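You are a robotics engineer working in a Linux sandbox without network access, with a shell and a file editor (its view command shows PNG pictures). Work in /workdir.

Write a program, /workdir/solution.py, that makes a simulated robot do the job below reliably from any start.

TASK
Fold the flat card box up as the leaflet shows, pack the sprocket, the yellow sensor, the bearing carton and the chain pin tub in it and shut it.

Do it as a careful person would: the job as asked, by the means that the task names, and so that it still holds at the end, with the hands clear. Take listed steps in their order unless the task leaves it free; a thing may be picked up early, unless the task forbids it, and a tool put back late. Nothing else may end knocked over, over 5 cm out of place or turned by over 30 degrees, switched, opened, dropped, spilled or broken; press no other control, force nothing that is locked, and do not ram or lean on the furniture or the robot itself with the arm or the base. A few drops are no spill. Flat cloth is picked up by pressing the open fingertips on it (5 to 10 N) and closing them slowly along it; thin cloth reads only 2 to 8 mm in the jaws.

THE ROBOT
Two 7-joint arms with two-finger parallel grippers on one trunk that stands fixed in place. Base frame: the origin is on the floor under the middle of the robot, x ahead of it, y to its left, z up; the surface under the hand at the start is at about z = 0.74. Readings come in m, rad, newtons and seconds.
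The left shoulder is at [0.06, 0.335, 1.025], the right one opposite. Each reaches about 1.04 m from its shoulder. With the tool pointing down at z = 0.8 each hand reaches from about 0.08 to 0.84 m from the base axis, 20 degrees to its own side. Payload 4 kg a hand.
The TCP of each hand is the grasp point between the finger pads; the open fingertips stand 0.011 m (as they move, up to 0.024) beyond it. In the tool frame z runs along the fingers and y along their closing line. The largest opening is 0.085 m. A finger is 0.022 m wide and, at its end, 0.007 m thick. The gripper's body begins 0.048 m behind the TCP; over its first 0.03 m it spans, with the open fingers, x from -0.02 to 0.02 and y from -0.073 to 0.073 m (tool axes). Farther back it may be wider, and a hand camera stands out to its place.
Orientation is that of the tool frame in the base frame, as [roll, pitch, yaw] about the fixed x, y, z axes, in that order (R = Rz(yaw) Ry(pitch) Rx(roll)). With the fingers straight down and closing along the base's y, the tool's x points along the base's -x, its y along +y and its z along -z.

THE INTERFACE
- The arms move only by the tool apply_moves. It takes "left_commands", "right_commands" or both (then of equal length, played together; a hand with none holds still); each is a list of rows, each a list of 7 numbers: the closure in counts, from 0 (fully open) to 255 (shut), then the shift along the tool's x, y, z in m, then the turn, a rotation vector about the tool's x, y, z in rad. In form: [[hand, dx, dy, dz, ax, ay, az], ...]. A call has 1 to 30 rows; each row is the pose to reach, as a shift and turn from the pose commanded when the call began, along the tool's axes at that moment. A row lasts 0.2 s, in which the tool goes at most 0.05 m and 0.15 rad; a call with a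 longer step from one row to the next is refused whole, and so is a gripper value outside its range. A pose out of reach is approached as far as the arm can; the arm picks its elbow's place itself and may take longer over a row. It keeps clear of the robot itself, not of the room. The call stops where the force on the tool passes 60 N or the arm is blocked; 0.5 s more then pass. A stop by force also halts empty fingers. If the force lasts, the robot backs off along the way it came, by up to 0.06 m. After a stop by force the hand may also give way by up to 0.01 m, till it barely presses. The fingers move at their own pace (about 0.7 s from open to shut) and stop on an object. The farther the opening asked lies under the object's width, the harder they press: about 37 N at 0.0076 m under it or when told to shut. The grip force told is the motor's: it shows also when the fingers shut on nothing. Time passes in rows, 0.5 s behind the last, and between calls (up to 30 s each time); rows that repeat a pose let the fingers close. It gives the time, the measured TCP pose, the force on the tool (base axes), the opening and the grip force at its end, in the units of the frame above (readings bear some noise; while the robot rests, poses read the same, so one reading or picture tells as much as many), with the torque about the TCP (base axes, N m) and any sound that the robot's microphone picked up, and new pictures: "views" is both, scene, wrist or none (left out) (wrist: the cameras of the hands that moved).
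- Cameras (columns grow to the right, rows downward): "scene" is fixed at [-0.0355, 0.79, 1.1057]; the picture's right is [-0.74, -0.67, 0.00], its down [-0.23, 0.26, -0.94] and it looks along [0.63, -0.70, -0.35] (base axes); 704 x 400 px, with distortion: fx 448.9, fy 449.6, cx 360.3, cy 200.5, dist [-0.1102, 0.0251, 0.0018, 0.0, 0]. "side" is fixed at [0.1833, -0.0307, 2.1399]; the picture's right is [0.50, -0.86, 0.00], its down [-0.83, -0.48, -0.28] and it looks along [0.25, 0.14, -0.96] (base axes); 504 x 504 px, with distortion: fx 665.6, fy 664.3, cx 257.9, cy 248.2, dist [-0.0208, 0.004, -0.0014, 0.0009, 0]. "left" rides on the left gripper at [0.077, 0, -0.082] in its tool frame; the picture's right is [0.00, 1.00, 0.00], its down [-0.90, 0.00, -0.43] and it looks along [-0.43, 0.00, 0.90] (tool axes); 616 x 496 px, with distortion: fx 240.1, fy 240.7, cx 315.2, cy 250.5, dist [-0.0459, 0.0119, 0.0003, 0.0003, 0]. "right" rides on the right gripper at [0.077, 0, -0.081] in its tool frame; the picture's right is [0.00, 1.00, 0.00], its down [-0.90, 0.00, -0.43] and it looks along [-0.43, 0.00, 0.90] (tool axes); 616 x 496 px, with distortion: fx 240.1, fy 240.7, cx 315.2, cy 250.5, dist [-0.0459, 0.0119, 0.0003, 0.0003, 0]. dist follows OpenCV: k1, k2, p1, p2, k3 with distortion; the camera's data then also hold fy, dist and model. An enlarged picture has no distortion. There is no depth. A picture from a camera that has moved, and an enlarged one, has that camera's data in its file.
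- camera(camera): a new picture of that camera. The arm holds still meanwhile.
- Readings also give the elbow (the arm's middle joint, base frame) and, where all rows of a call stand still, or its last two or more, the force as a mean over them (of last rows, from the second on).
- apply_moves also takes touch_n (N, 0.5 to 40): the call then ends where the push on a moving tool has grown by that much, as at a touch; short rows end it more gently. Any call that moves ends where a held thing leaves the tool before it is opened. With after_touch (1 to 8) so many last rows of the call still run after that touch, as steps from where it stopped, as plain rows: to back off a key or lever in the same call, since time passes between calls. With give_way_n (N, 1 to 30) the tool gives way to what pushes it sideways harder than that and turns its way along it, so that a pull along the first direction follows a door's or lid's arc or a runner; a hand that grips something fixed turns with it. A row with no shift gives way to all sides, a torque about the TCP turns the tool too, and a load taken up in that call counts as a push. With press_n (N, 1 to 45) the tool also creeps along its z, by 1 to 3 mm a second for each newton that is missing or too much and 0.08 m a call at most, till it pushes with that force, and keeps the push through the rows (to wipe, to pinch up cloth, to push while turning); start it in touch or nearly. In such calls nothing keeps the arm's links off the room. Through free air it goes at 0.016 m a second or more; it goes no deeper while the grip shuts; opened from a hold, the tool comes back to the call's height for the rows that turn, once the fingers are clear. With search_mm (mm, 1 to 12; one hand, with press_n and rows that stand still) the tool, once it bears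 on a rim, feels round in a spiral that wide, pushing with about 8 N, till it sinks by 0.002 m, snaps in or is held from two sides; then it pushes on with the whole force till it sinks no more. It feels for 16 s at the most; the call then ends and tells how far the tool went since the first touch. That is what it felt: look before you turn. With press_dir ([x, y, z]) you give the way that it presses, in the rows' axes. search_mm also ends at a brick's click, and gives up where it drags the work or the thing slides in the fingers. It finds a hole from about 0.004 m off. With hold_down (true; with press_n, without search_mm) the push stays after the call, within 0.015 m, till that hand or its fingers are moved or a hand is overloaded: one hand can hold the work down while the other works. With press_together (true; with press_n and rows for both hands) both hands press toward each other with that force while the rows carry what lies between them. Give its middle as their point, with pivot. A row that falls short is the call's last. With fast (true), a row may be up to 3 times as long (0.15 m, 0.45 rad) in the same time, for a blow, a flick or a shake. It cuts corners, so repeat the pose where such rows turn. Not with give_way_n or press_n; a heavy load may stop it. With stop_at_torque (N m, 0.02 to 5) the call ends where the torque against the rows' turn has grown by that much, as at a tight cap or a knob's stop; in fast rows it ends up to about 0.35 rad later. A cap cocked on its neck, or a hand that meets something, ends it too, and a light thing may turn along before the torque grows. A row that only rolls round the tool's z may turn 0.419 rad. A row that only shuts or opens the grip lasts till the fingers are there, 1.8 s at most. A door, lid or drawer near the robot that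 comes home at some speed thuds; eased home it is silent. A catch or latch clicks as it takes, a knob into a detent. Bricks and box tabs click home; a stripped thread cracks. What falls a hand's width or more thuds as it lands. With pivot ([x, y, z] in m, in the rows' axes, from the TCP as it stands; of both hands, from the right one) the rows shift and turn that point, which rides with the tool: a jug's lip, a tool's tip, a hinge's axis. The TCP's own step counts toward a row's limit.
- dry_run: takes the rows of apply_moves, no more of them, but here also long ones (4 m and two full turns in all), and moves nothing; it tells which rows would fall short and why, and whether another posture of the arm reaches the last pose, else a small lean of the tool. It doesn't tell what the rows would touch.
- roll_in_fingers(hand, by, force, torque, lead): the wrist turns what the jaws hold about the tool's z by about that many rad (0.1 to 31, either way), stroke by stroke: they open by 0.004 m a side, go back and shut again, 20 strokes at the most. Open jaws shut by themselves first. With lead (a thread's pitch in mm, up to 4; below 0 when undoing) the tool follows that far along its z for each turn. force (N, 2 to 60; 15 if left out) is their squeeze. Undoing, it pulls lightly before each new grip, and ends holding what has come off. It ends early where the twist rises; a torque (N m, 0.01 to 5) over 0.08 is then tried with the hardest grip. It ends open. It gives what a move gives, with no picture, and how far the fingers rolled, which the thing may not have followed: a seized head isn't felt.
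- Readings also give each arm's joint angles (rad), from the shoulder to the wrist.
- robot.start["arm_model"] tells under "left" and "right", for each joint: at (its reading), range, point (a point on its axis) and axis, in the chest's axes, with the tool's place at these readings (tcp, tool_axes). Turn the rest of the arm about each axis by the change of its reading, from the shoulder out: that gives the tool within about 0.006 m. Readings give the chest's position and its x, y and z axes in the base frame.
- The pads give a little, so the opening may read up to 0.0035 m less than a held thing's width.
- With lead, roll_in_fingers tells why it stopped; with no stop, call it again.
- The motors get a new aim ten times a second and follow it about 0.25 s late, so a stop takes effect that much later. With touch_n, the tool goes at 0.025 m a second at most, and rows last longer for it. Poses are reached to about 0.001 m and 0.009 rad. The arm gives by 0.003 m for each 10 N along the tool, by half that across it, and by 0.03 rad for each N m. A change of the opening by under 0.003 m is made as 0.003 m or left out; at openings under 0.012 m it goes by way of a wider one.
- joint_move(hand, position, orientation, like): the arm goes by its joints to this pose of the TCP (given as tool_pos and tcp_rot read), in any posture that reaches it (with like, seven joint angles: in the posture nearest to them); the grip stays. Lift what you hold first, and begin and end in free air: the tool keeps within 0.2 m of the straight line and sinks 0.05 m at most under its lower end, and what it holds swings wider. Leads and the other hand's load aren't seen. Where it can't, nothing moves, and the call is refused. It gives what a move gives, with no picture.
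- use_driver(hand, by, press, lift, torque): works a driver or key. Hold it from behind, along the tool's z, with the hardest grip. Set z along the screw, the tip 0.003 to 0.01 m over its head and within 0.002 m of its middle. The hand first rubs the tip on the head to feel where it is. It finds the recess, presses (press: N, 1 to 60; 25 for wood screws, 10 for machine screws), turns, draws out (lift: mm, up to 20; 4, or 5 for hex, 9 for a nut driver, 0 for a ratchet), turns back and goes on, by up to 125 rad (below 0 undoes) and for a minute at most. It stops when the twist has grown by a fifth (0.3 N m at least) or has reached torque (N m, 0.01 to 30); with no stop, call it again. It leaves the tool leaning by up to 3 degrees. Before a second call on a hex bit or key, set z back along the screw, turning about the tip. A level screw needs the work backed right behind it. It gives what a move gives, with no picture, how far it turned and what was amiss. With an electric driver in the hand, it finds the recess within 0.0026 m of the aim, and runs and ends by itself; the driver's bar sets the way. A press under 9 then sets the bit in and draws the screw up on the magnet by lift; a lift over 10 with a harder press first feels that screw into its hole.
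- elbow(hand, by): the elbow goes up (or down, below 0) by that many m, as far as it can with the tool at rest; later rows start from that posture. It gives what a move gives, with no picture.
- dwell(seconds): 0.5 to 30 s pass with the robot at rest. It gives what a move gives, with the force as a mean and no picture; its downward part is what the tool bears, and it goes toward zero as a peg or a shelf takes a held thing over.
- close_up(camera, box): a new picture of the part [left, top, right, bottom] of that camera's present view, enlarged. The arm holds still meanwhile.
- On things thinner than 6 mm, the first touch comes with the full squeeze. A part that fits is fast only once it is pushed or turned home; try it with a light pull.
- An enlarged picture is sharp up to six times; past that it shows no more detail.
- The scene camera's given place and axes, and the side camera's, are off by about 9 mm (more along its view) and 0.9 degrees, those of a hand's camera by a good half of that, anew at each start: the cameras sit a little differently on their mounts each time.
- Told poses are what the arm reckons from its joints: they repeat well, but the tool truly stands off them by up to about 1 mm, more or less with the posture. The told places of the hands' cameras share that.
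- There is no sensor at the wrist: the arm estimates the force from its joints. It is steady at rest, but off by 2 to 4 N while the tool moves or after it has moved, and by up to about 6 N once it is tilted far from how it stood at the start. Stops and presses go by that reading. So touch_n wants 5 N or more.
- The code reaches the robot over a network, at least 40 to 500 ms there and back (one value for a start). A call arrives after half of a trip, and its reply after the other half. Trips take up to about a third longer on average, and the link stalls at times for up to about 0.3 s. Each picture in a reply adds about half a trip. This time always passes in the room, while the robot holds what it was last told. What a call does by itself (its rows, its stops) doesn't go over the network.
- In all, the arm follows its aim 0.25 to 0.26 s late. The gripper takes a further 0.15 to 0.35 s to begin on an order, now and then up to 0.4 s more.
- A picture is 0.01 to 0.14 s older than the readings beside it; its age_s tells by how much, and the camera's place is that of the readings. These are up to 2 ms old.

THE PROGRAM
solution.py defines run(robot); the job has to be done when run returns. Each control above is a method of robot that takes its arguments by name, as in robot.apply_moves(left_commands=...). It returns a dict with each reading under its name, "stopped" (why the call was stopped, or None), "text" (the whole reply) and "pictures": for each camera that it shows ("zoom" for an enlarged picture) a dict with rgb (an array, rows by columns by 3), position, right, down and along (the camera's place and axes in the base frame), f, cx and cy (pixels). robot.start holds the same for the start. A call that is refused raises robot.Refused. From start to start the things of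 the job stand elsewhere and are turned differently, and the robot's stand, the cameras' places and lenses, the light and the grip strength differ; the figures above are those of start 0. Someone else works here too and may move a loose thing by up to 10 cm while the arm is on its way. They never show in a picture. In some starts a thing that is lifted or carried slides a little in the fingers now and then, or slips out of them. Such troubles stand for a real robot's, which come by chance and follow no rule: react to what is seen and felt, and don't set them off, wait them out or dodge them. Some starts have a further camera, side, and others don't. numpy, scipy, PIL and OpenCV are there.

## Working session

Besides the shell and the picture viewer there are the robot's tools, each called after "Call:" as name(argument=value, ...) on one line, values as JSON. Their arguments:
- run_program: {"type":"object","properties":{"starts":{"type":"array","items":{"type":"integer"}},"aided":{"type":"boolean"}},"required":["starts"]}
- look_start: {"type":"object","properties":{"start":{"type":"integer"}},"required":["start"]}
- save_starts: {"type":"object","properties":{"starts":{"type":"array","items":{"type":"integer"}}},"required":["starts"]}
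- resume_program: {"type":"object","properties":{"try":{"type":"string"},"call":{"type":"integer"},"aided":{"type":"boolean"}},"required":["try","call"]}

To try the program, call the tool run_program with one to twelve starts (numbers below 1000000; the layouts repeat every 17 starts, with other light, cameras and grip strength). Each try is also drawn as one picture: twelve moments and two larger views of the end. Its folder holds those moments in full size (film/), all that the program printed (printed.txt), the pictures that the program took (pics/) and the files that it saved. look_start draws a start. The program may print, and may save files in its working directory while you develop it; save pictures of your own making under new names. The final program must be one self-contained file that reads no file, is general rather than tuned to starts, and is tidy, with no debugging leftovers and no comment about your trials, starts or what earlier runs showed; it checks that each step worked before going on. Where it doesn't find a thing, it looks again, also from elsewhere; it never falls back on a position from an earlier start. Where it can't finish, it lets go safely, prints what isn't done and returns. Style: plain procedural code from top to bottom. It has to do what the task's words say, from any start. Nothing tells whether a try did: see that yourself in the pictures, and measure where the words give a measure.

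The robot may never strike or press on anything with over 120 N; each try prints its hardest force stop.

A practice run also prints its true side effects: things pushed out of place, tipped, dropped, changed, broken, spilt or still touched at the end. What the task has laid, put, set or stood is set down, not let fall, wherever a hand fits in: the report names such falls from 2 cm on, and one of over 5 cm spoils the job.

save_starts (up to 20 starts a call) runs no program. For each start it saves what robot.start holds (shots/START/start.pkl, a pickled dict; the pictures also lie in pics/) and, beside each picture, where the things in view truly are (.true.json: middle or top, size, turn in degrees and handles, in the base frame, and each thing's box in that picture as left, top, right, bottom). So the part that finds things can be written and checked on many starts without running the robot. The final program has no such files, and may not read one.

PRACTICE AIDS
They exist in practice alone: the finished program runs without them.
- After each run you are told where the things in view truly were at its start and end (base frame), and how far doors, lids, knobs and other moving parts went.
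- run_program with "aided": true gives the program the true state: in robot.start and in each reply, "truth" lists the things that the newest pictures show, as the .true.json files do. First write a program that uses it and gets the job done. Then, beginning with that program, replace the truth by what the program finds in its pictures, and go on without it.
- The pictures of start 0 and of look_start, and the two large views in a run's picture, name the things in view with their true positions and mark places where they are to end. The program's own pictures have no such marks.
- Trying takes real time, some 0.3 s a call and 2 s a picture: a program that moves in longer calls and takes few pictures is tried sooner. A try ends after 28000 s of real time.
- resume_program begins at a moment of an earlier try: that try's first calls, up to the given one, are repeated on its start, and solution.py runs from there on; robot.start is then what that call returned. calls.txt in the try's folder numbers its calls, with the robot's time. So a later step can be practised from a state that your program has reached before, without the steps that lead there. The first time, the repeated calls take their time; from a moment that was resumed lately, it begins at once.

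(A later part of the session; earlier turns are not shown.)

```bash
cd /workdir && cat dev/p4_fold.py
```

```text
# ---------------------------------------------------------------- folding

def other(hand):
    return HANDS[1 - HANDS.index(hand)]


def hold_down(hand, spot, lean, toward, v, *creases):
    """Hold the card down at `spot` with a leaning hand, and look at the box from over `v` with the other."""
    state['hold'] = hand, spot, lean, toward, v
    rotation = aim(0, lean, toward)
    for _ in range(TRIES):
        rise(hand)
        move(hand, [tip([*spot, CLEAR], rotation), tip([*spot, 60], rotation)])
        free = not move(hand, [tip([*spot, 14], rotation)], touch_n=10)['stopped']
        if free:
            press(hand, 40, -UP, [shifted(hand)] * 4, hold_down=True)
        if inspect(other(hand), v, *creases) and free:
            return
    raise RuntimeError('the box is not where the hands expect it')


def measure(*creases):
    """Look at the held box again and return the smallest angle of the named creases."""
    if not inspect(other(state['hold'][0]), state['hold'][-1], *creases):
        hold_down(*state['hold'], *creases)
    return min(state['angles'][crease] for crease in creases)


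def on_flap(flap, distance, height):
    """The pose with the tip of the outer finger's pad at `distance` out from a flap's crease and at `height`."""
    crease, out, _, opening, lean = flap
    return tip(crease + distance * out + height * UP, aim(90 * abs(out[0]), lean, heading(out)), opening, pad=-out)


def lift_edge(hand, flap, angle):
    """Press a rubber pad against the edge of a flat flap and take it up by `angle`, so that it stays a little open."""
    _, out, width, _, _ = flap
    move(hand, [on_flap(flap, width + 7, CLEAR), on_flap(flap, width + 7, 5)])
    move(hand, [on_flap(flap, width + 7, -1), on_flap(flap, width + 2, 0), on_flap(flap, width - 4.5, 0)], step=4)
    arc = [shifted(hand, width * (sin(a) * UP - (1 - cos(a)) * out)) for a in np.arange(3, angle + 1, 3)]
    press(hand, 15, -out, [shifted(hand)] * 6 + arc)
    wait(1.5)
    move(hand, [on_flap(flap, width + 12, width * sin(angle))])
    sync(hand)


def push_over(hand, flap, angle, seconds):
    """Get under the edge of a flap that stands a little open and bend it to `angle` for a while, as card springs back."""
    width = flap[2]
    radius = width - 9
    move(hand, [on_flap(flap, width + 12, CLEAR), on_flap(flap, width + 12, 15), on_flap(flap, width + 12, 2)])
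    up = [on_flap(flap, width * cos(a) - 1, np.clip(width * sin(a) - 10, 2, radius)) for a in range(15, 80, 10)]
    over = [on_flap(flap, radius * cos(a) + 1.5 * sin(a), 1.5 + radius * sin(a) - 1.5 * cos(a)) for a in np.linspace(85, angle, 6)]
    move(hand, up + over, step=12)
    wait(seconds)
    ts(hand, 'held')
    move(hand, over[::-1] + [on_flap(flap, 20, radius), on_flap(flap, 20, CLEAR)], step=20)


def fold_flap(name, along, width, hold, over, seconds, least):
    """Stand a flap up with the left hand while the right one holds the card down beside it."""
    _, crease, out, _ = PANELS[name]
    flap = (vec(crease[0], crease[1] + along, 0), out, width, 56, 6)
    state['loose'] |= {child for child in PANELS if PANELS[child][0] == name}
    stand_aside('left')
    hold_down('right', *hold, np.clip(flap[0][1] + 25, 60, 270), name)
    for attempt in range(TRIES):
        if state['angles'][name] < least - 20:
            lift_edge('left', flap, 39)
            measure(name)
        push_over('left', flap, over + 3 * attempt, seconds)
        if measure(name) >= least:
            return
    raise RuntimeError(f'the {name} does not stay up')


def fold_ear(hand, side, end):
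    """Sweep an ear in with the inner finger and run on along the wall, which bends the ear right back."""
    def at(u, v, z=16):
        return tip([side * u, end * v, z], aim(90), 27, pad=vec(-side, 0, 0))

    move(hand, [at(155, 135, CLEAR), at(155, 135, 30), at(155, 135)])
    move(hand, [at(103, 128), at(103, 96), at(97.5, 88), at(97.5, 38)], step=12)
    wait(2.5)
    move(hand, [at(98, 104), at(98, 112, 30), at(98, 112, CLEAR)], step=20)


def fold_ears(hand, end):
    """Fold in the two ears at the back (end 1) or at the front (end -1)."""
    ears = {side: f'{name} {"back" if end > 0 else "front"} ear' for side, name in ((-1, 'near'), (1, 'far'))}
    stand_aside(hand)
    hold_down(other(hand), (0, -115 * end), 30, -90 * end, 50 * end)
    for _ in range(TRIES):
        for side, ear in ears.items():
            if state['angles'].get(ear, 0) < 70:
                fold_ear(hand, side, end)
                state['angles'][ear] = 86
        if measure(*ears.values()) >= 70:
            return
    raise RuntimeError('the ears do not stay folded in')


def at_front(inward, height, lean, opening, pad=None):
    """A pose of the right hand at `inward` from the front wall's crease, with the wrist leant out by `lean`."""
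    return tip([15, inward - 91.5, height], aim(0, lean, -90), opening, pad)


def raise_front():
    """Push the lifted front flap upright, then on just above the wall top, so that the short lever bends that crease first."""
    def behind(crease, radius, angle):
        inward, height = crease + radius * vec(-cos(angle), sin(angle)) - 1.5 * vec(sin(angle), cos(angle))
        return at_front(inward - 5.5, height - 4.3, 38, 0)

    hand = 'right'
    move(hand, [at_front(-120, CLEAR, 38, 0), at_front(-120, 25, 38, 0), at_front(-120, 9, 38, 0)])
    move(hand, [behind(vec(0, 1.5), np.interp(angle, [45, 81], [88, 66]), angle) for angle in range(9, 91, 9)], step=12)
    ts(hand, 'up')
    move(hand, [behind(vec(0, 49.3), 18, angle) for angle in range(100, 171, 10)])
    ts(hand, 'bent')
    wait(5)
    move(hand, [at_front(-10, 66, 38, 0), at_front(-75, 66, 38, 0), at_front(-90, 115, 15, 0)], step=25)
    sync(hand)


def roll_front():
    """Roll the inner wall over the ears and squeeze it against the front wall, at a slant if its edge sticks on the floor."""
    hand, outward = 'right', vec(0, -1, 0)
    move(hand, [at_front(-90, 130, 15, 52, outward), at_front(-90, 70, 15, 52, outward)])
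    move(hand, [at_front(*place, 15, 52, outward) for place in ((-60, 70), (-30, 82), (-10, 90), (10, 88), (28, 76), (38, 62), (41, 50))], step=12)
    ts(hand, 'over')
    move(hand, [at_front(44, 38, 15, 48, outward)] * 3 + [at_front(41, 29, 10, 44, outward)] * 3 + [at_front(35, 21, 5, 37, outward)] * 6
         + [at_front(13, 15, 0, 29)] * 6 + [at_front(8.5, 16, 0, 20)] * 6 + [at_front(3.5, 17, 0, 0)] * 6, step=8)
    ts(hand, 'shut')
    for _ in range(TRIES):
        if 12 < gap(hand) < 30:
            move(hand, [at_front(15, 17, 0, 34)] * 3 + [at_front(7, 16, -20, 46)] * 3 + [at_front(2, 17, -20, 0)] * 8, step=8)
            ts(hand, 'squeezed')
            move(hand, [at_front(3.5, 17, lean, 0) for lean in (-15, -10, -5, 0) for _ in range(3)])
            ts(hand, 'upright')


def seat_tabs():
    """Press on the doubled wall while the other hand eases and squeezes it, which walks its tabs into the floor's slots."""
    leant = aim(90, 32, 180)
    rise('left')
    move('left', [tip([-80, -55, CLEAR], leant), tip([-68, -86.5, 80], leant), tip([-68, -86.5, 63], leant)])
    press('left', 30, -UP, [shifted('left')] * 8, hold_down=True)
    for _ in range(4):
        grip('right', 13)
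        grip('right', 0)
    ts('left', 'seated')
    grip('right', 30)
    rise('right')
    rise('left')
    stand_aside('left')


def fold_front():
    """Stand the front wall up, roll it over the ears and lock it."""
    hold = 'left', (0, 55), 22, 90, -90
    state['loose'] |= {'front wall', 'wall top', 'inner wall'}
    stand_aside('right')
    hold_down(*hold)
    for _ in range(TRIES):
        if state['angles']['wall top'] + state['angles']['inner wall'] < 15:
            lift_edge('right', (vec(0, -141, 0), vec(0, -1, 0), 50.5, 42, 8), 51)
            measure('wall top')
        raise_front()
        state['angles'].update({'wall top': 32, 'inner wall': 5})
        if measure('front wall') > 30:
            break
    else:
        raise RuntimeError('the front wall does not stay up')
    for _ in range(TRIES):
        roll_front()
        if gap('right') < 14:
            seat_tabs()
        else:
            grip('right', 45)
        state['angles'].update({'wall top': 90, 'inner wall': 90})
        inspect('right', -90, 'front wall')
        if state['angles']['front wall'] > 80:
            state['angles'].update({name: 90 for name in state['loose']})
            state['loose'].clear()
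            return
        state['angles'].update({'wall top': 35, 'inner wall': 70})
        hold_down(*hold)
    raise RuntimeError('the front wall does not lock')


def raise_lid():
    """Carry the lid up by its near wing, which bends the back wall's crease and leaves the lid half open."""
    def at(angle, opening=0, off=20, along=143.5):
        place = [-84.5, 91.5 + along * cos(angle) - off * sin(angle), 1.5 + along * sin(angle) + off * cos(angle)]
        return tip(place, aim(90, 45 - angle, 90), opening)

    hand = 'left'
    for _ in range(TRIES):
        hold_down('right', (55, 5), 20, -90, 200)
        move(hand, [at(0, 30, 90, 200), at(0, 30)])
        move(hand, [at(0)] * 5)
        ts(hand, 'pinch')
        move(hand, [at(angle) for angle in range(4, 81, 4)])
        ts(hand, 'carry')
        wait(8)
        move(hand, [at(angle) for angle in (70, 60, 50, 42)] + [at(42, 30)] * 4 + [at(42, 30, 75)])
        sync(hand)
        rise(hand, 250)
        state['loose'].add('lid')
        if inspect(hand, 170, 'back wall', height=260) and state['angles']['back wall'] > 22:
            return
    raise RuntimeError('the lid does not stay up')


def fold_box():
    fold_flap('near side', 10, 48, ((60, 0), 40, -70), 153, 15, 83)
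    fold_flap('far side', 10, 48, ((-55, 0), 40, -90), 153, 15, 83)
    fold_ears('left', 1)
    fold_ears('right', -1)
    fold_front()
    fold_flap('near wing', 235, 40, ((55, 220), 40, -100), 162, 12, 88)
    fold_flap('far wing', 235, 40, ((-50, 220), 40, -100), 162, 12, 88)
    fold_flap('tuck', 0, 40, ((0, 190), 35, -100), 115, 8, 55)
    stand_aside('left')
    raise_lid()


# ---------------------------------------------------------------- packing and shutting

# for each part: where it goes in the box, and a spin of the hand that leaves room for the fingers there
LAYOUT = {'sprocket': ((-39, -34), -45), 'yellow sensor': ((40, -38), 0),
          'bearing carton': ((-34, 40), 90), 'chain pin tub': ((40, 38), -45)}


def pack():
    stand_aside('left')
    for _ in range(len(PARTS) + 2 * TRIES):
        if inspect('right', -10):
            missing = [name for name in LAYOUT if name not in state['in view'] or abs(to_box(state['parts'][name][0])).max() > 62]
            if not missing:
                return
            spot, spin = LAYOUT[missing[0]]
            carry(missing[0], vec(*spot, 0), spin, 65, CARD)
    raise RuntimeError('not all parts are in the box')


def behind_lid(angle, radius=120):
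    """The left fingers against the back of the lid, which is bent by `angle` from the upright back wall."""
    return tip([0, 102.5 - radius * sin(angle) + 1.5 * cos(angle), 49.5 + radius * cos(angle) + 1.5 * sin(angle)], aim(90))


def on_tuck(gape, bend, radius=33):
    """The right fingers against the tuck, bent by `bend`, while the lid is `gape` short of shut."""
    v = 91.5 - 170.5 * cos(gape) - radius * cos(bend - gape) - 1.5 * sin(bend - gape)
    z = 49.5 + 170.5 * sin(gape) - radius * sin(bend - gape) + 1.5 * cos(bend - gape)
    return tip([0, v - 3.3, z + 5.6], aim(0, 60, -90))


def shut_lid(bend):
    """The left hand swings the lid over while the right one first backs the box and then steers the tuck in."""
    low = aim(0, 60, -90)
    move('right', [tip([0, -125, CLEAR], low), tip([0, -125, 33], low), tip([0, -97.5, 33], low)])
    rise('left', 220)
    move('left', [tip([0, 335, 220], aim(90)), tip([0, 335, 50], aim(90))])
    move('left', [tip([0, 103.5 + 218 * cos(a), 218 * sin(a) - 50 + a / 5], aim(90)) for a in range(25, 91, 5)], step=20)
    move('left', [behind_lid(a, np.interp(a, [0, 60], [140, 120])) for a in range(5, 69, 7)], step=12)
    ts('left', 'shut 68')
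    move('right', [shifted('right', (0, -25, 5)), tip([0, -125, 88], low)])
    move('right', [on_tuck(22, angle) for angle in np.linspace(50, bend, 6)], step=8)
    ts('right', 'tuck')
    gapes = np.linspace(22, 12, 8)
    play({'left': [behind_lid(90 - gape) for gape in gapes],
          'right': [on_tuck(gape, bend, np.interp(gape, [12, 22], [27, 33])) for gape in gapes]})
    ts('right', 'in')
    move('right', [shifted('right', (0, -40, 10))], step=8)
    move('left', [behind_lid(angle) for angle in (82, 86, 90)], step=4, touch_n=20)
    ts('left', 'down')
    wait(5)
    move('left', [shifted('left', 60 * UP)], step=10)


def shut_box():
    for attempt in range(TRIES):
        inspect('right', -30, height=260)
        shut_lid(110 + 6 * attempt)
        stand_aside('right')
        state['angles'].update({'back wall': 88, 'tuck': 87})
        state['loose'] = {'lid'}
        rise('left', 250)
        wait(5)
        shut = inspect('left', 0, 'lid', u=50, height=230) and state['angles']['lid'] > 86
        stand_aside('left')
        if shut:
            return
        state['angles'].update({'back wall': 52, 'lid': 52, 'tuck': 64})
        state['loose'] = {'back wall', 'lid', 'tuck', 'near wing', 'far wing'}
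    raise RuntimeError('the lid does not stay shut')


# ---------------------------------------------------------------- the job

def let_go(hand):
    """Set down what the hand holds, open it and take it clear."""
    sync(hand)
    if state[hand][2] == 0 and gap(hand) > 20:
        move(hand, [shifted(hand, -fingertips(hand)[2] * UP)], touch_n=7)
    grip(hand, gap(hand) + 15)
    rise(hand, 250)


def run(robot):
    begin(robot)
    steps = [('making room', make_room), ('folding the box', fold_box), ('packing the parts', pack), ('shutting the box', shut_box)]
    try:
        while steps:
            steps[0][1]()
            steps.pop(0)
        print('The box is folded, packed and shut.')
    except (RuntimeError, robot.Refused) as trouble:
        print(f'Stopped, because {trouble}. Not done: {", ".join(name for name, _ in steps)}.')
        for hand in HANDS:
            try:
                let_go(hand)
            except (RuntimeError, robot.Refused) as more:
                print(f'The {hand} hand is not clear, because {more}.')
```

```bash
cd /workdir && cat dev/p2_see.py
```

```text
# ---------------------------------------------------------------- the box and the parts

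CARD = 3.0


def mirrored(half):
    return half + [(-u, v) for u, v in half[::-1]]


def panels():
    """The blank as it lies flat: for each panel its parent, a point on its crease, the way out from there and its outline."""
    found = {
        'floor': (None, (0, 0), (0, 1), mirrored([(91.5, 91.5), (91.5, -91.5)])),
        'front wall': ('floor', (0, -91.5), (0, -1), mirrored([(93, -91.5), (93, -139.3)])),
        'wall top': ('front wall', (0, -139.3), (0, -1), mirrored([(88.5, -139.3), (88.5, -146.3)])),
        'inner wall': ('wall top', (0, -146.3), (0, -1), mirrored(
            [(88.5, -146.3), (86, -191.5), (67, -191.5), (65, -194.5), (34, -194.5), (32, -191.5)])),
        'back wall': ('floor', (0, 91.5), (0, 1), mirrored([(93, 91.5), (93, 139.5)])),
        'lid': ('back wall', (0, 139.5), (0, 1), mirrored([(87.5, 139.5), (87.5, 310)])),
        'tuck': ('lid', (0, 310), (0, 1), mirrored([(82, 310), (72, 350)]))}
    for side, sign in (('near', -1), ('far', 1)):
        for name, parent, crease, out, outline in (
                ('side', 'floor', (91.5, 0), (1, 0), [(91.5, -88), (139.5, -88), (139.5, 88), (91.5, 88)]),
                ('front ear', side + ' side', (0, -88), (0, -1), [(94.5, -88), (137.5, -88), (137.5, -127), (128, -147), (94.5, -147)]),
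                ('back ear', side + ' side', (0, 88), (0, 1), [(94.5, 88), (137.5, 88), (137.5, 123), (128, 143), (94.5, 143)]),
                ('wing', 'lid', (87, 0), (1, 0),
                 [(87, 145.5), (95, 147.5), (103, 152.5), (111, 161), (119, 174), (127, 189), (127, 288.5), (87, 305.5)])):
            found[f'{side} {name}'] = (parent, (sign * crease[0], crease[1]), (sign * out[0], out[1]),
                                       [(sign * u, v) for u, v in outline])
    return {name: (parent, vec(*crease, CARD / 2), vec(*out, 0), np.array([(u, v, CARD / 2) for u, v in outline]))
            for name, (parent, crease, out, outline) in found.items()}


PANELS = panels()

# width, length and height of each part, and whether it is round
PARTS = {'sprocket': (52, 52, 24, True), 'yellow sensor': (32, 54, 21, False),
         'bearing carton': (52, 52, 20, False), 'chain pin tub': (48, 48, 27, True)}


def folded(angles):
    """The rotation and shift of each panel when the creases are bent by `angles`."""
    placed = {}
    for name, (parent, crease, out, _) in PANELS.items():
        rotation, shift = placed.get(parent, (np.eye(3), np.zeros(3)))
        bend = turn(np.cross(out, UP), angles[name]) if angles.get(name) else np.eye(3)
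        placed[name] = rotation @ bend, shift + rotation @ (crease - bend @ crease)
    return placed


# ---------------------------------------------------------------- seeing

def look(hand):
    """A picture from a hand's camera, free of distortion and with its colours taken relative to the table's."""
    picture = call('camera', camera=hand)['pictures'][hand]
    lens = np.array([[picture['f'], 0, picture['cx']], [0, picture.get('fy', picture['f']), picture['cy']], [0, 0, 1]])
    rgb = cv2.undistort(np.ascontiguousarray(picture['rgb']), lens, vec(*picture.get('dist', [0] * 5)))
    rgb = cv2.GaussianBlur(rgb.astype(np.float32), (0, 0), 0.8) + 4
    warmth = np.log(rgb[..., 0] / rgb[..., 2])
    lit = (rgb.mean(2) > 35) & (rgb[..., 1] < rgb[..., 2] * 1.2)
    bluest = lit & (warmth < np.percentile(warmth[lit], 10) + 0.15)
    return {'hand': hand, 'lens': lens, 'rgb': rgb / np.median(rgb[bluest], axis=0), 'place': 1000 * vec(*picture['position']),
            'axes': np.column_stack([picture['right'], picture['down'], picture['along']])}


def colours(rgb):
    """Masks of what the pixels show."""
    red, green, blue = np.moveaxis(np.log(np.maximum(rgb, 0.01)), -1, 0)
    warmth, tint, light = red - blue, green - (red + blue) / 2, rgb.mean(-1)
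    return {'table': (abs(warmth) < 0.17) & (abs(tint) < 0.07) & (light > 0.3),
            'card': (abs(warmth - 0.8) < 0.18) & (abs(tint - 0.04) < 0.1) & (light > 0.25),
            'brown': (warmth > 0.62) & (abs(tint + 0.07 - 0.15 * warmth) < 0.1),
            'yellow': (warmth > 0.9) & (tint > 0.17),
            'green': (warmth < 0.55) & (tint > 0.12) & (light > 0.25),
            'red': (warmth > 0.6) & (tint < -0.12),
            'cream': (abs(warmth - 0.5) < 0.12) & (abs(tint - 0.04) < 0.07) & (light > 1.1)}


def camera(view):
    """The camera's place and axes in the box's frame, with the error of its mount taken out."""
    mount = state['mount'][view['hand']]
    return to_box(view['place'] + view['axes'] @ mount[:3]), axes().T @ view['axes'] @ turn(mount[3:], 1)


def project(view, points):
    place, frame = camera(view)
    seen = (points - place) @ frame
    return (seen / np.maximum(seen[..., 2:], 10) @ view['lens'].T)[..., :2]


def sample(image, pixels):
    return cv2.remap(image, pixels.astype(np.float32), None, cv2.INTER_LINEAR)


def ground(xs, ys, height=0.0):
    """A level grid of places in the base frame, one row for each x, given in the box's frame."""
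    x, y = np.meshgrid(xs, ys, indexing='ij')
    return to_box(np.stack([x, y, np.full(x.shape, TABLE + height)], axis=-1))


def silhouette(view, angles, names=PANELS):
    """The pixels that the named panels cover when the creases are bent by `angles`."""
    covered = np.zeros(view['rgb'].shape[:2], np.uint8)
    placed = folded(angles)
    for name in names:
        rotation, shift = placed[name]
        for face in (-CARD / 2, CARD / 2):
            pixels = project(view, (PANELS[name][3] + face * UP) @ rotation.T + shift)
            cv2.fillPoly(covered, [np.round(16 * pixels).astype(np.int32)], 1, shift=4)
    return covered


def edge_points(view, span):
    """Points on the box's outline, each with the pixel up to `span` away where card is seen to meet table."""
    eye = camera(view)[0]
    covered = silhouette(view, state['angles']).astype(np.float32)
    offsets = np.arange(-span - 5, span + 3.1, 0.5)
    found = []
    for name, (rotation, shift) in folded(state['angles']).items():
        corners = PANELS[name][3]
        points, normals = [], []
        for start, end in zip(corners, np.roll(corners, -1, axis=0)):
            count = int(np.linalg.norm(end - start) / 8)
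            normal = np.cross(end - start, UP) / np.linalg.norm(end - start)
            points += [start + (end - start) * (k + 0.5) / count for k in range(count)]
            normals += [normal * np.sign(normal @ (start - corners.mean(0)))] * count
        points, normals = np.array(points), np.array(normals)
        to_eye = (eye - shift) @ rotation - points
        points[:, 2] += CARD / 2 * np.sign(to_eye[:, 2]) * ((to_eye * normals).sum(1) < 0)
        pixels, outer, ahead = (project(view, (points + step) @ rotation.T + shift) for step in (0, normals, np.cross(normals, UP)))
        across = (ahead - pixels)[:, ::-1] * [1, -1]
        across *= np.sign(((outer - pixels) * across).sum(1, keepdims=True)) / (np.linalg.norm(across, axis=1, keepdims=True) + 1e-9)
        profile = sample(view['rgb'], pixels[:, None] + offsets[:, None] * across[:, None])
        shows, warmth = colours(profile), profile[..., 0] - profile[..., 2]
        drop = (warmth[:, 8:-8] - warmth[:, 12:-4]) * ((shows['card'][:, :-16] | shows['card'][:, 4:-12]) & shows['table'][:, 16:])
        best = drop.argmax(1)
        weight = drop ** 4 * (abs(np.arange(drop.shape[1]) - best[:, None]) < 4)
        offset = weight @ offsets[10:-6] / (weight.sum(1) + 1e-12)
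        good = (drop.max(1) > 0.08) & (sample(covered, (pixels + 3 * across)[None])[0] == 0)
        if good.any():
            found.append((name, points[good], across[good], (pixels + offset[:, None] * across)[good]))
    return found


def fit(views, creases=(), spans=(8, 4, 3), mount=None):
    """Shift the box's model, bend the named creases and correct a camera's mount till the outline matches the pictures.

    Returns how many points of the outline agree.
    """
    start = vec(*state['frame'], *(state['angles'].get(name, 0) for name in creases), *(state['mount'][mount] if mount else ()))
    doubt = vec(10, 10, 3, *[5] * len(creases), *([4, 4, 4, 0.5, 0.5, 0.5] if mount else ()))

    def misses(change, edges):
        values = start + change
        set_frame(*values[:3])
        state['angles'].update(zip(creases, values[3:]))
        if mount:
            state['mount'][mount] = values[-6:]
        placed = folded(state['angles'])
        return np.concatenate([change / doubt] + [
            ((project(view, points @ placed[name][0].T + placed[name][1]) - pixels) * across).sum(1)
            for view, (name, points, across, pixels) in edges])

    change = np.zeros(len(start))
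    for span in spans:
        edges = [(view, edge) for view in views for edge in edge_points(view, span)]
        change = least_squares(misses, change, args=(edges,), x_scale=doubt, loss='cauchy', f_scale=span / 4, max_nfev=12).x
        agreeing = int((abs(misses(change, edges)[len(start):]) < 1.5).sum())
    return agreeing


def likeliest_angle(view, crease, angles):
    """The one of `angles` at which the box covers the most card and the least table in the picture."""
    shows = colours(view['rgb'])
    gain = shows['card'].astype(np.float32) - shows['table']
    return float(max(angles, key=lambda angle: (gain * silhouette(view, {**state['angles'], crease: angle})).sum()))


def map_of(views, xs, ys):
    """How often each cell of a grid on the table is seen as card and as bare table."""
    seen = [colours(sample(view['rgb'], project(view, ground(xs, ys)))) for view in views]
    return sum(shows['card'] * 1 for shows in seen), sum(shows['table'] * 1 for shows in seen)


def find_box(views):
    """Search the whole table for the box, set the frame on it and tell whether it was found."""
    cell = 5
    xs, ys = np.arange(-200, 1300, cell), np.arange(-900, 1200, cell)
    card, table = map_of(views, xs, ys)
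    gain = np.sign(card - table).astype(np.float32)
    outlines = [PANELS[name][3] @ rotation.T + shift for name, (rotation, shift) in folded(state['angles']).items()]
    matches = []
    for yaw in range(-180, 180, 3):
        shape = np.zeros((161, 161), np.uint8)
        for outline in outlines:
            cv2.fillPoly(shape, [np.round((outline @ turn(UP, yaw).T)[:, 1::-1] / cell + 80).astype(np.int32)], 1)
        template = 2.0 * shape - cv2.dilate(shape, np.ones((9, 9), np.uint8))
        _, score, _, (column, row) = cv2.minMaxLoc(cv2.matchTemplate(gain, template.astype(np.float32), cv2.TM_CCORR))
        matches.append((score / abs(template).sum(), xs[row + 80], ys[column + 80], yaw))
    score, *frame = max(matches)
    set_frame(*frame)
    return score > 0.4 and fit(views, spans=(10, 6)) > 40


def misplaced(view):
    """Whether the picture shows table where the box's firm panels should be."""
    covered = cv2.erode(silhouette(view, state['angles'], set(PANELS) - state['loose']), np.ones((5, 5), np.uint8))
    table = cv2.erode(colours(view['rgb'])['table'].astype(np.uint8), np.ones((5, 5), np.uint8))
    return (covered & table).sum() > 0.015 * covered.sum()


def find_parts(view):
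    """The parts that stand free in a picture: for each its place in the base frame, its yaw and how slanted the view of it is."""
    eye = to_base(camera(view)[0])
    xs, ys = (np.arange(-450, 450, 1.5) + middle for middle in eye[:2])
    pixels = project(view, ground(xs, ys, 13))
    shows = colours(sample(view['rgb'], pixels))
    box = sample(cv2.dilate(silhouette(view, state['angles']), np.ones((9, 9), np.uint8)), pixels) > 0
    things = (~shows['table'] & ~(shows['brown'] & box)).astype(np.uint8)
    things = cv2.morphologyEx(things, cv2.MORPH_OPEN, cv2.getStructuringElement(cv2.MORPH_ELLIPSE, (3, 3)))
    found = {}
    for contour in cv2.findContours(things, cv2.RETR_LIST, cv2.CHAIN_APPROX_NONE)[0]:
        if not 1100 < cv2.contourArea(contour) * 1.5 ** 2 < 5200:
            continue
        blob = cv2.drawContours(np.zeros_like(things), [contour], 0, 1, -1)
        blob = cv2.morphologyEx(blob, cv2.MORPH_OPEN, np.ones((7, 7), np.uint8)) > 0
        if blob.sum() < 400:
            continue
        share = {colour: shows[colour][blob].mean() for colour in shows}
        name = ('yellow sensor' if share['yellow'] > 0.3 else 'chain pin tub' if share['red'] > 0.08 else
                'bearing carton' if share['green'] > 0.08 else 'sprocket' if share['cream'] > 0.2 else None)
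        rows, columns = np.nonzero(blob)
        cells = np.column_stack([xs[rows], ys[columns]]).astype(np.float32)
        middle, sides, yaw = cv2.minAreaRect(cells)
        if name and max(sides) < 90:
            slant = np.linalg.norm(middle - eye[:2]) / (eye[2] - TABLE)
            found[name] = (vec(*middle, TABLE), yaw if sides[0] < sides[1] else yaw + 90, slant)
    return found
```

```bash
cd /workdir && cat dev/p3_table.py dev/probe.py dev/r1.py
```

```text
# ---------------------------------------------------------------- looking round

TRIES = 4
XS, YS = np.arange(100, 1000, 5), np.arange(-700, 900, 5)


def overhead(x, y, height, spin=0, lean=0):
    """The pose of an open hand over a place given in the base frame."""
    return tip(to_box([x, y, TABLE + height]), axes().T @ aim(spin, lean, 180), OPEN)


def stand_aside(hand):
    rise(hand, 250 if state['angles'].get('back wall', 0) > 10 else CLEAR)
    move(hand, [overhead(400, 480 if hand == 'left' else -250, 250)])


def note_parts(views):
    """Keep the straightest sighting of each part and return the names of those seen."""
    sightings = sorted((item for view in views for item in find_parts(view).items()), key=lambda item: -item[1][2])
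    state['parts'].update(sightings)
    return {name for name, _ in sightings}


def survey(hands, wanted):
    """Look over the table from above, and again from other places till the box and the wanted parts are found."""
    for hand in hands:
        stand_aside(hand)
    for shift in (0, 70, -70):
        views = []
        for x, lean in ((330, 0), (570, 10)):
            for hand in hands:
                y = (300 if hand == 'left' else -180) + shift
                move(hand, [overhead(x - shift / 2, y, 280 - abs(shift) / 2, lean=lean)])
                views.append(look(hand))
        if (len(hands) == 1 or find_box(views)) and note_parts(views) >= set(wanted):
            return views
    raise RuntimeError('the box or a part cannot be found')


def calibrate(hand, views):
    """Find how a hand's camera sits on its mount, from pictures of the blank taken with the wrist spun both ways."""
    views = [view for view in views if view['hand'] == hand]
    middle = to_base([0, 70 if hand == 'left' else -10, 0])
    for spin, shift in ((0, (-40, 0)), (80, (0, -40)), (-75, (0, 50))):
        reach = middle[:2] + shift - SHOULDER[hand][:2]
        x, y = SHOULDER[hand][:2] + reach * min(1, 640 / np.linalg.norm(reach))
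        move(hand, [overhead(x, y, 150, spin)])
        views.append(look(hand))
    state['mount'][hand] = np.zeros(6)
    return fit(views, spans=(14, 8, 4, 3), mount=hand) > 120 and not any(misplaced(view) for view in views)


def inspect(hand, v, *creases, u=-45, height=205):
    """Look down on the box from over `v`, find where it stands and measure the named creases.

    Returns False if the box had gone elsewhere and had to be sought.
    """
    rise(hand)
    move(hand, [tip([u, v, height], aim(), OPEN)])
    view = look(hand)
    state['loose'] |= set(creases)
    for spans in ((8, 4), (4, 3)):
        for crease in creases:
            state['angles'][crease] = likeliest_angle(view, crease, range(0, 112, 4))
        agreeing = fit([view], sorted(state['loose']), spans)
    if agreeing > 20 and not misplaced(view):
        state['in view'] = note_parts([view])
        return True
    survey(HANDS, ())
    return False


def free_room(views):
    """For each cell of the table's map, how far it is from the table's edge and from things that are not of the job."""
    card, table = map_of(views, XS, YS)
    bare = cv2.morphologyEx((table > card).astype(np.uint8), cv2.MORPH_OPEN, np.ones((5, 5), np.uint8))
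    labels = cv2.connectedComponents(bare)[1]
    largest = labels == np.bincount(labels[bare > 0]).argmax()
    top = cv2.fillConvexPoly(np.zeros_like(bare), cv2.convexHull(cv2.findNonZero(largest.astype(np.uint8))), 1)
    cells = ground(XS, YS)
    ours = over_blank(cells, 15)
    for place, _, _ in state['parts'].values():
        ours |= np.linalg.norm(cells - to_box(place), axis=-1) < 55
    free = cv2.morphologyEx(top & (bare | ours), cv2.MORPH_CLOSE, np.ones((5, 5), np.uint8))
    return 5 * cv2.distanceTransform(np.pad(free, 1), cv2.DIST_L2, 5)[1:-1, 1:-1]


def over_blank(places, margin):
    """Whether places in the box's frame lie within `margin` of the rectangle round the flat blank."""
    return (abs(places[..., 0]) < 140 + margin) & (abs(places[..., 1] - 78) < 273 + margin)


# ---------------------------------------------------------------- moving the parts

def grasp_spin(name):
    """The spin of the hand that fits the part and keeps the fingers best clear of its neighbours and the walls."""
    width, length, _, is_round = PARTS[name]
    place, yaw, _ = state['parts'][name]
    place = to_box(place)
    period = 15 if is_round else 90 if width == length else 180
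    spins = [spin for spin in (yaw - state['frame'][2] + 90) % period + np.arange(-360, 360, period) if -70 <= spin < 110]
    others = [to_box(other[0]) for other_name, other in state['parts'].items() if other_name != name]

    def merit(spin):
        fingers = [place + side * (width / 2 + 15) * vec(-sin(spin), cos(spin), 0) for side in (-1, 1)]
        room = [np.linalg.norm(finger - other) - 30 for finger in fingers for other in others]
        room += [abs(abs(finger).max() - 88) for finger in fingers if state['angles']]
        return min(*room, 20) - abs(spin) / 30

    return max(spins, key=merit)


def grasp_pose(name, place, rotation, height, opening):
    """The pose in which the jaws, once they are on the part, hold it with its foot at `height` over `place`."""
    return (*tip([*place[:2], height + 5], rotation, PARTS[name][0])[:2], opening)


def pick(name, height):
    """Take a part from wherever it is now and lift it to `height`. Tells whether the right hand holds it."""
    hand, width = 'right', PARTS[name][0]
    for _ in range(2 * TRIES):
        place = to_box(state['parts'][name][0])
        rotation = reaching(hand, place, grasp_spin(name))
        rise(hand, 70)
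        move(hand, [grasp_pose(name, place, rotation, 70, OPEN)])
        if name not in note_parts([look(hand)]):
            move(hand, [tip(place + [-40, 0, 190], reaching(hand, place + 190 * UP), OPEN)])
            if name not in note_parts([look(hand)]):
                survey([hand], [name])
        elif np.linalg.norm(to_box(state['parts'][name][0]) - place) < 10:
            break
    else:
        raise RuntimeError(f'the {name} cannot be found')
    place = to_box(state['parts'][name][0])
    rotation = reaching(hand, place, grasp_spin(name))
    floor = CARD * (abs(place).max() < 90)
    move(hand, [grasp_pose(name, place, rotation, 33, width + 20)] * 2)
    if move(hand, [grasp_pose(name, place, rotation, floor, width + 20)], touch_n=8)['stopped']:
        return False
    grip(hand, 0)
    if holds(name):
        move(hand, [shifted(hand, height * UP)], step=25)
    return holds(name)


def holds(name):
    return abs(gap('right') - PARTS[name][0]) < 9


def carry(name, spot, spin, height, floor=0.0):
    """Move a part to `spot`, set it down by touch and look whether it stands there."""
    hand = 'right'
    rotation = reaching(hand, spot, spin)
    if pick(name, height):
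        move(hand, [grasp_pose(name, spot, rotation, height, 0)], step=25)
        if holds(name):
            move(hand, [grasp_pose(name, spot, rotation, floor + 18, 0)], step=15)
            move(hand, [grasp_pose(name, spot, rotation, floor - 1, 0)], step=4, touch_n=7)
            state['parts'][name] = (to_base(spot), 0, 0)
    grip(hand, PARTS[name][0] + 9)
    rise(hand)
    move(hand, [tip(spot + [-50, 0, 150], reaching(hand, spot + 150 * UP), OPEN)])
    return name in note_parts([look(hand)]) and np.linalg.norm(to_box(state['parts'][name][0]) - spot) < 12


# ---------------------------------------------------------------- making room

def room_at(room, places):
    return room[np.searchsorted(XS[:-1], places[..., 0]), np.searchsorted(YS[:-1], places[..., 1])]


def work_place(room):
    """Where the blank is to lie, square to the robot: on the table, off the leaflet and in reach of both hands."""
    middles = np.stack(np.meshgrid(np.arange(400, 600, 5), np.arange(0, 200, 5), [TABLE]), axis=-1).reshape(-1, 3)
    corners = [(-135, -147), (-135, 143), (-125, 290), (0, -200), (165, -147), (165, 0), (165, 143), (150, 235), (135, 290), (80, 350)]
    cramped = sum(np.maximum(0, 20 - room_at(room, middles + [u, v, 0])) for u, v in corners)
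    too_near = ARM_SPAN[0] - 10 - np.linalg.norm(middles + [-146, 235, HAND_LENGTH] - SHOULDER['left'], axis=1)
    too_far = np.linalg.norm(middles + [120, -35, HAND_LENGTH] - SHOULDER['right'], axis=1) - ARM_SPAN[1]
    cost = cramped + 3 * np.maximum(0, np.maximum(too_near, too_far)) + np.linalg.norm(middles - [480, 130, TABLE], axis=1) / 10
    return vec(*middles[cost.argmin(), :2], 0)


def slide_path(goal):
    """The frames that the blank goes through: first a turn about its middle, then straight to `goal`."""
    middle, yaw = to_base([0, 78, 0])[:2], state['frame'][2]
    frames = [vec(*(middle - 78 * vec(-sin(angle), cos(angle))), angle) for angle in np.linspace(yaw, goal[2], 2 + int(abs(yaw - goal[2]) / 3))]
    return frames + list(np.linspace(frames[-1], goal, 2 + int(np.linalg.norm(goal - frames[-1]) / 12)))


def in_the_way(places, goal, margin=0):
    """Whether parts at these places in the base frame would be met by the sliding blank or by the hands that fold it."""
    def within(frame, distance):
        return over_blank((places - vec(*frame[:2], TABLE)) @ turn(UP, frame[2]), distance + margin)

    return np.any([within(frame, 45) for frame in slide_path(goal)] + [within(goal, 75)], axis=0)


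def clear_parts(room, goal):
    """Set the parts that are in the way aside, each on the nearest free spot."""
    cells = to_base(ground(XS, YS))
    reach = np.linalg.norm(cells[..., :2] - SHOULDER['right'][:2], axis=-1)
    for _ in range(len(PARTS) + TRIES):
        blocking = [name for name in PARTS if in_the_way(state['parts'][name][0], goal)]
        if not blocking:
            return
        name = min(blocking, key=lambda each: state['parts'][each][0][1])
        spacing = np.min([np.linalg.norm(cells - state['parts'][other][0], axis=-1) for other in PARTS if other != name], axis=0)
        cost = np.linalg.norm(cells - state['parts'][name][0], axis=-1) + 20 * np.maximum(0, 100 - spacing)
        cost[(room < 55) | (reach < 290) | (reach > 660) | in_the_way(cells, goal, 20)] = np.inf
        if np.isinf(cost).all():
            raise RuntimeError(f'there is no free spot for the {name}')
        carry(name, to_box(cells.reshape(-1, 3)[cost.argmin()]), 0, 35)
    raise RuntimeError('the parts could not be cleared away from the blank')


def slide_blank(room, goal):
    """Press the two ends of the blank, where the table bears them, and slide it toward `goal`."""
    ends = {'left': [vec(u, v, 0) for v in (325, 290, 250, 200) for u in (0, 55, -55)],
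            'right': [vec(u, v, 0) for v in (-160, -115, -60) for u in (0, 55, -55)]}
    touches = {}
    for hand in HANDS:
        spot = max(ends[hand], key=lambda end: min(20, room_at(room, to_base(end))))
        rotation = reaching(hand, spot)
        touches[hand] = spot + (11 * abs(rotation[2, 0]) + 6 * abs(rotation[2, 1]) - 3.5) * UP, rotation
        rise(hand)
        move(hand, [tip(spot + CLEAR * UP, rotation), tip(spot + 18 * UP, rotation)])
    for hand in HANDS:
        move(hand, [tip(*touches[hand])], step=5)
    poses = {hand: [] for hand in HANDS}
    for frame in slide_path(goal):
        set_frame(*frame)
        for hand in HANDS:
            poses[hand].append(tip(*touches[hand]))
    for first in range(0, len(poses['left']), 30):
        if play({hand: poses[hand][first:first + 30] for hand in HANDS})['stopped']:
            break
    for hand in HANDS:
        rise(hand)


def make_room():
    """Find everything, clear the parts away from the blank and bring it to where both hands can work on it."""
    get_ready()
    for _ in range(TRIES):
        views = survey(HANDS, PARTS)
        stand_aside('right')
        seen = calibrate('left', views)
        stand_aside('left')
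        if seen and calibrate('right', views):
            break
    else:
        raise RuntimeError('the blank cannot be measured')
    note_parts(views)
    room = free_room(views)
    goal = work_place(room)
    for _ in range(2 * TRIES):
        clear_parts(room, goal)
        if (abs(state['frame'] - goal) < (6, 12, 2)).all():
            return
        slide_blank(room, goal)
        inspect('right', -20)
    raise RuntimeError('the blank could not be slid into place')


# ================================================================ DEV PROBE
import pickle as _pk, time as _tm
np.set_printoptions(precision=1, suppress=True, linewidth=200)
_LOG = open('log.txt', 'w', buffering=1)
P = {'n': 0, 'truth': {}, 'fresh': {}, 'pics': []}
def log(*a): print('#%d %.0fs' % (P['n'], state['reading']['clock']), *a, file=_LOG)
_call0 = call
_ST = open('states.pkl', 'wb', buffering=0)
def _dump(): _pk.dump((P['n'], {k: v for k, v in state.items() if k not in ('robot',)} | {'reading': {k: v for k, v in state['reading'].items() if k not in ('pictures', 'arm_model', 'truth')}} | {'P': {k: P[k] for k in ('truth', 'fresh')}}), _ST)
def play(poses, _play=play, **options):
    _dump(); P['in'] = 1
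    return _play(poses, **options)
def call(control, **arguments):
    if not P.pop('in', 0): _dump()
    r = _call0(control, **arguments)
    P['n'] += 1
    for t in r.get('truth') or []:
        n = t['name'].replace('flat card box ', ''); P['truth'][n] = t; P['fresh'][n] = P['n']
    extra = [l for l in r['text'].split('\n') if l.strip() and not l.startswith(('left_', 'right_', 'left joints', 'right joints', 'chest', 'clock', 'truth'))]
    if extra and control not in ('camera', 'close_up'): log('   says:', ' '.join(extra).replace('the commanded pose is now the measured one', '')[:150])
    if control == 'camera' and arguments['camera'] in HANDS:
        h = arguments['camera']
        P['pics'].append(dict(tag='', n=P['n'], hand=h, truth=dict(P['truth']), fresh=dict(P['fresh']), cam={k: v for k, v in r['pictures'][h].items() if k != 'rgb'},
                              state={k: _pk.loads(_pk.dumps(state[k])) for k in ('frame', 'angles', 'mount', 'parts')}))
        _pk.dump(P['pics'], open('meta.pkl', 'wb'))
    return r
def _tn(n): return {'tuck': 'lid flap', 'floor': 'flat card box'}.get(n, n.replace('near', 'left').replace('far', 'right').replace(' wing', ' lid wing'))
def _ab(n): return ''.join(w[0] for w in n.split()).upper() if ' ' in n else n
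def tbox():
    T = P['truth']; new = lambda n: P['fresh'].get(n, -9) >= P['n'] - 1
    if not T: return ''
    b = T.get('flat card box'); e = '?'
    if new('flat card box'): e = '%s y%.1f' % (to_box(1000 * vec(*b['centre']))[:2].round(0) + 0, b['yaw'] - state['frame'][2])
    ch = ''
    for n in PANELS:
        t = T.get(_tn(n))
        if t and 'now' in t and abs(t['now'] - P.setdefault('last', {}).get(n, 0)) > 0.7: P['last'][n] = t['now']; ch += ' %s=%.1f' % (_ab(n), t['now'])
    return 'err' + e + ' true:' + ch
def ts(h, tag=''):
    if P['truth']: call('camera', camera='scene')
    r = state['reading']
    log(tag, h[0], 'tip', fingertips(h).round(0) + 0, 'F', (axes().T @ r[h + '_force']).round(0) + 0, 'w%.1f g%.0f' % (gap(h), r[h + '_grip_force']), tbox())
def _wrap(name, fmt):
    f = globals().get(name)
    if f is None: return
    def g(*a, **k):
        try: r = f(*a, **k)
        except RuntimeError as e: log(name, 'RAISED', e); raise
        log(name, fmt(r, *a, **k)); return r
    globals()[name] = g
def _perr(n):
    t = P['truth'].get(n)
    return '' if not t else 'vis err %s tilt %s' % ((state['parts'][n][0] - 1000 * vec(*t['centre']))[:2].round(0) + 0, t['tilt'])
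_wrap('inspect', lambda r, h, v, *c, **k: '%s %s %s %s %s' % (h[0], 'ok' if r else 'LOST', state['frame'], ' '.join('%s~%.1f' % (_ab(n), state['angles'][n]) for n in c), tbox()))
_wrap('calibrate', lambda r, h, v: '%s %s %s %s %s' % (h[0], r, state['frame'], state['mount'][h], tbox()))
_wrap('survey', lambda r, *a: '%s %s' % (state['frame'], {n[:3]: p[0][:2].round().tolist() for n, p in state['parts'].items()}))
_wrap('work_place', lambda r, *a: r)
_wrap('pick', lambda r, n, h: '%s %s w%.1f g%.0f %s' % (n, r, gap('right'), state['reading']['right_grip_force'], _perr(n)))
_wrap('carry', lambda r, n, spot, *a, **k: '%s %s to %s off %s %s' % (n, r, to_base(spot)[:2].round(), (to_box(state['parts'][n][0]) - spot)[:2].round(0) + 0, _perr(n)))
def resume(robot):
    begin(robot); n, s = _pk.loads(_RESUME); P['n'] = n; P.update(s.pop('P')); state.update(s)
def run(robot):
    resume(robot)
    try:
        raise_front()
        state['angles'].update({'wall top': 32, 'inner wall': 5}); measure('front wall')
        roll_front()
        if gap('right') < 14: seat_tabs()
        state['angles'].update({'wall top': 90, 'inner wall': 90})
        inspect('right', -90, 'front wall')
    except RuntimeError as e: log('FAILED', e)
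```

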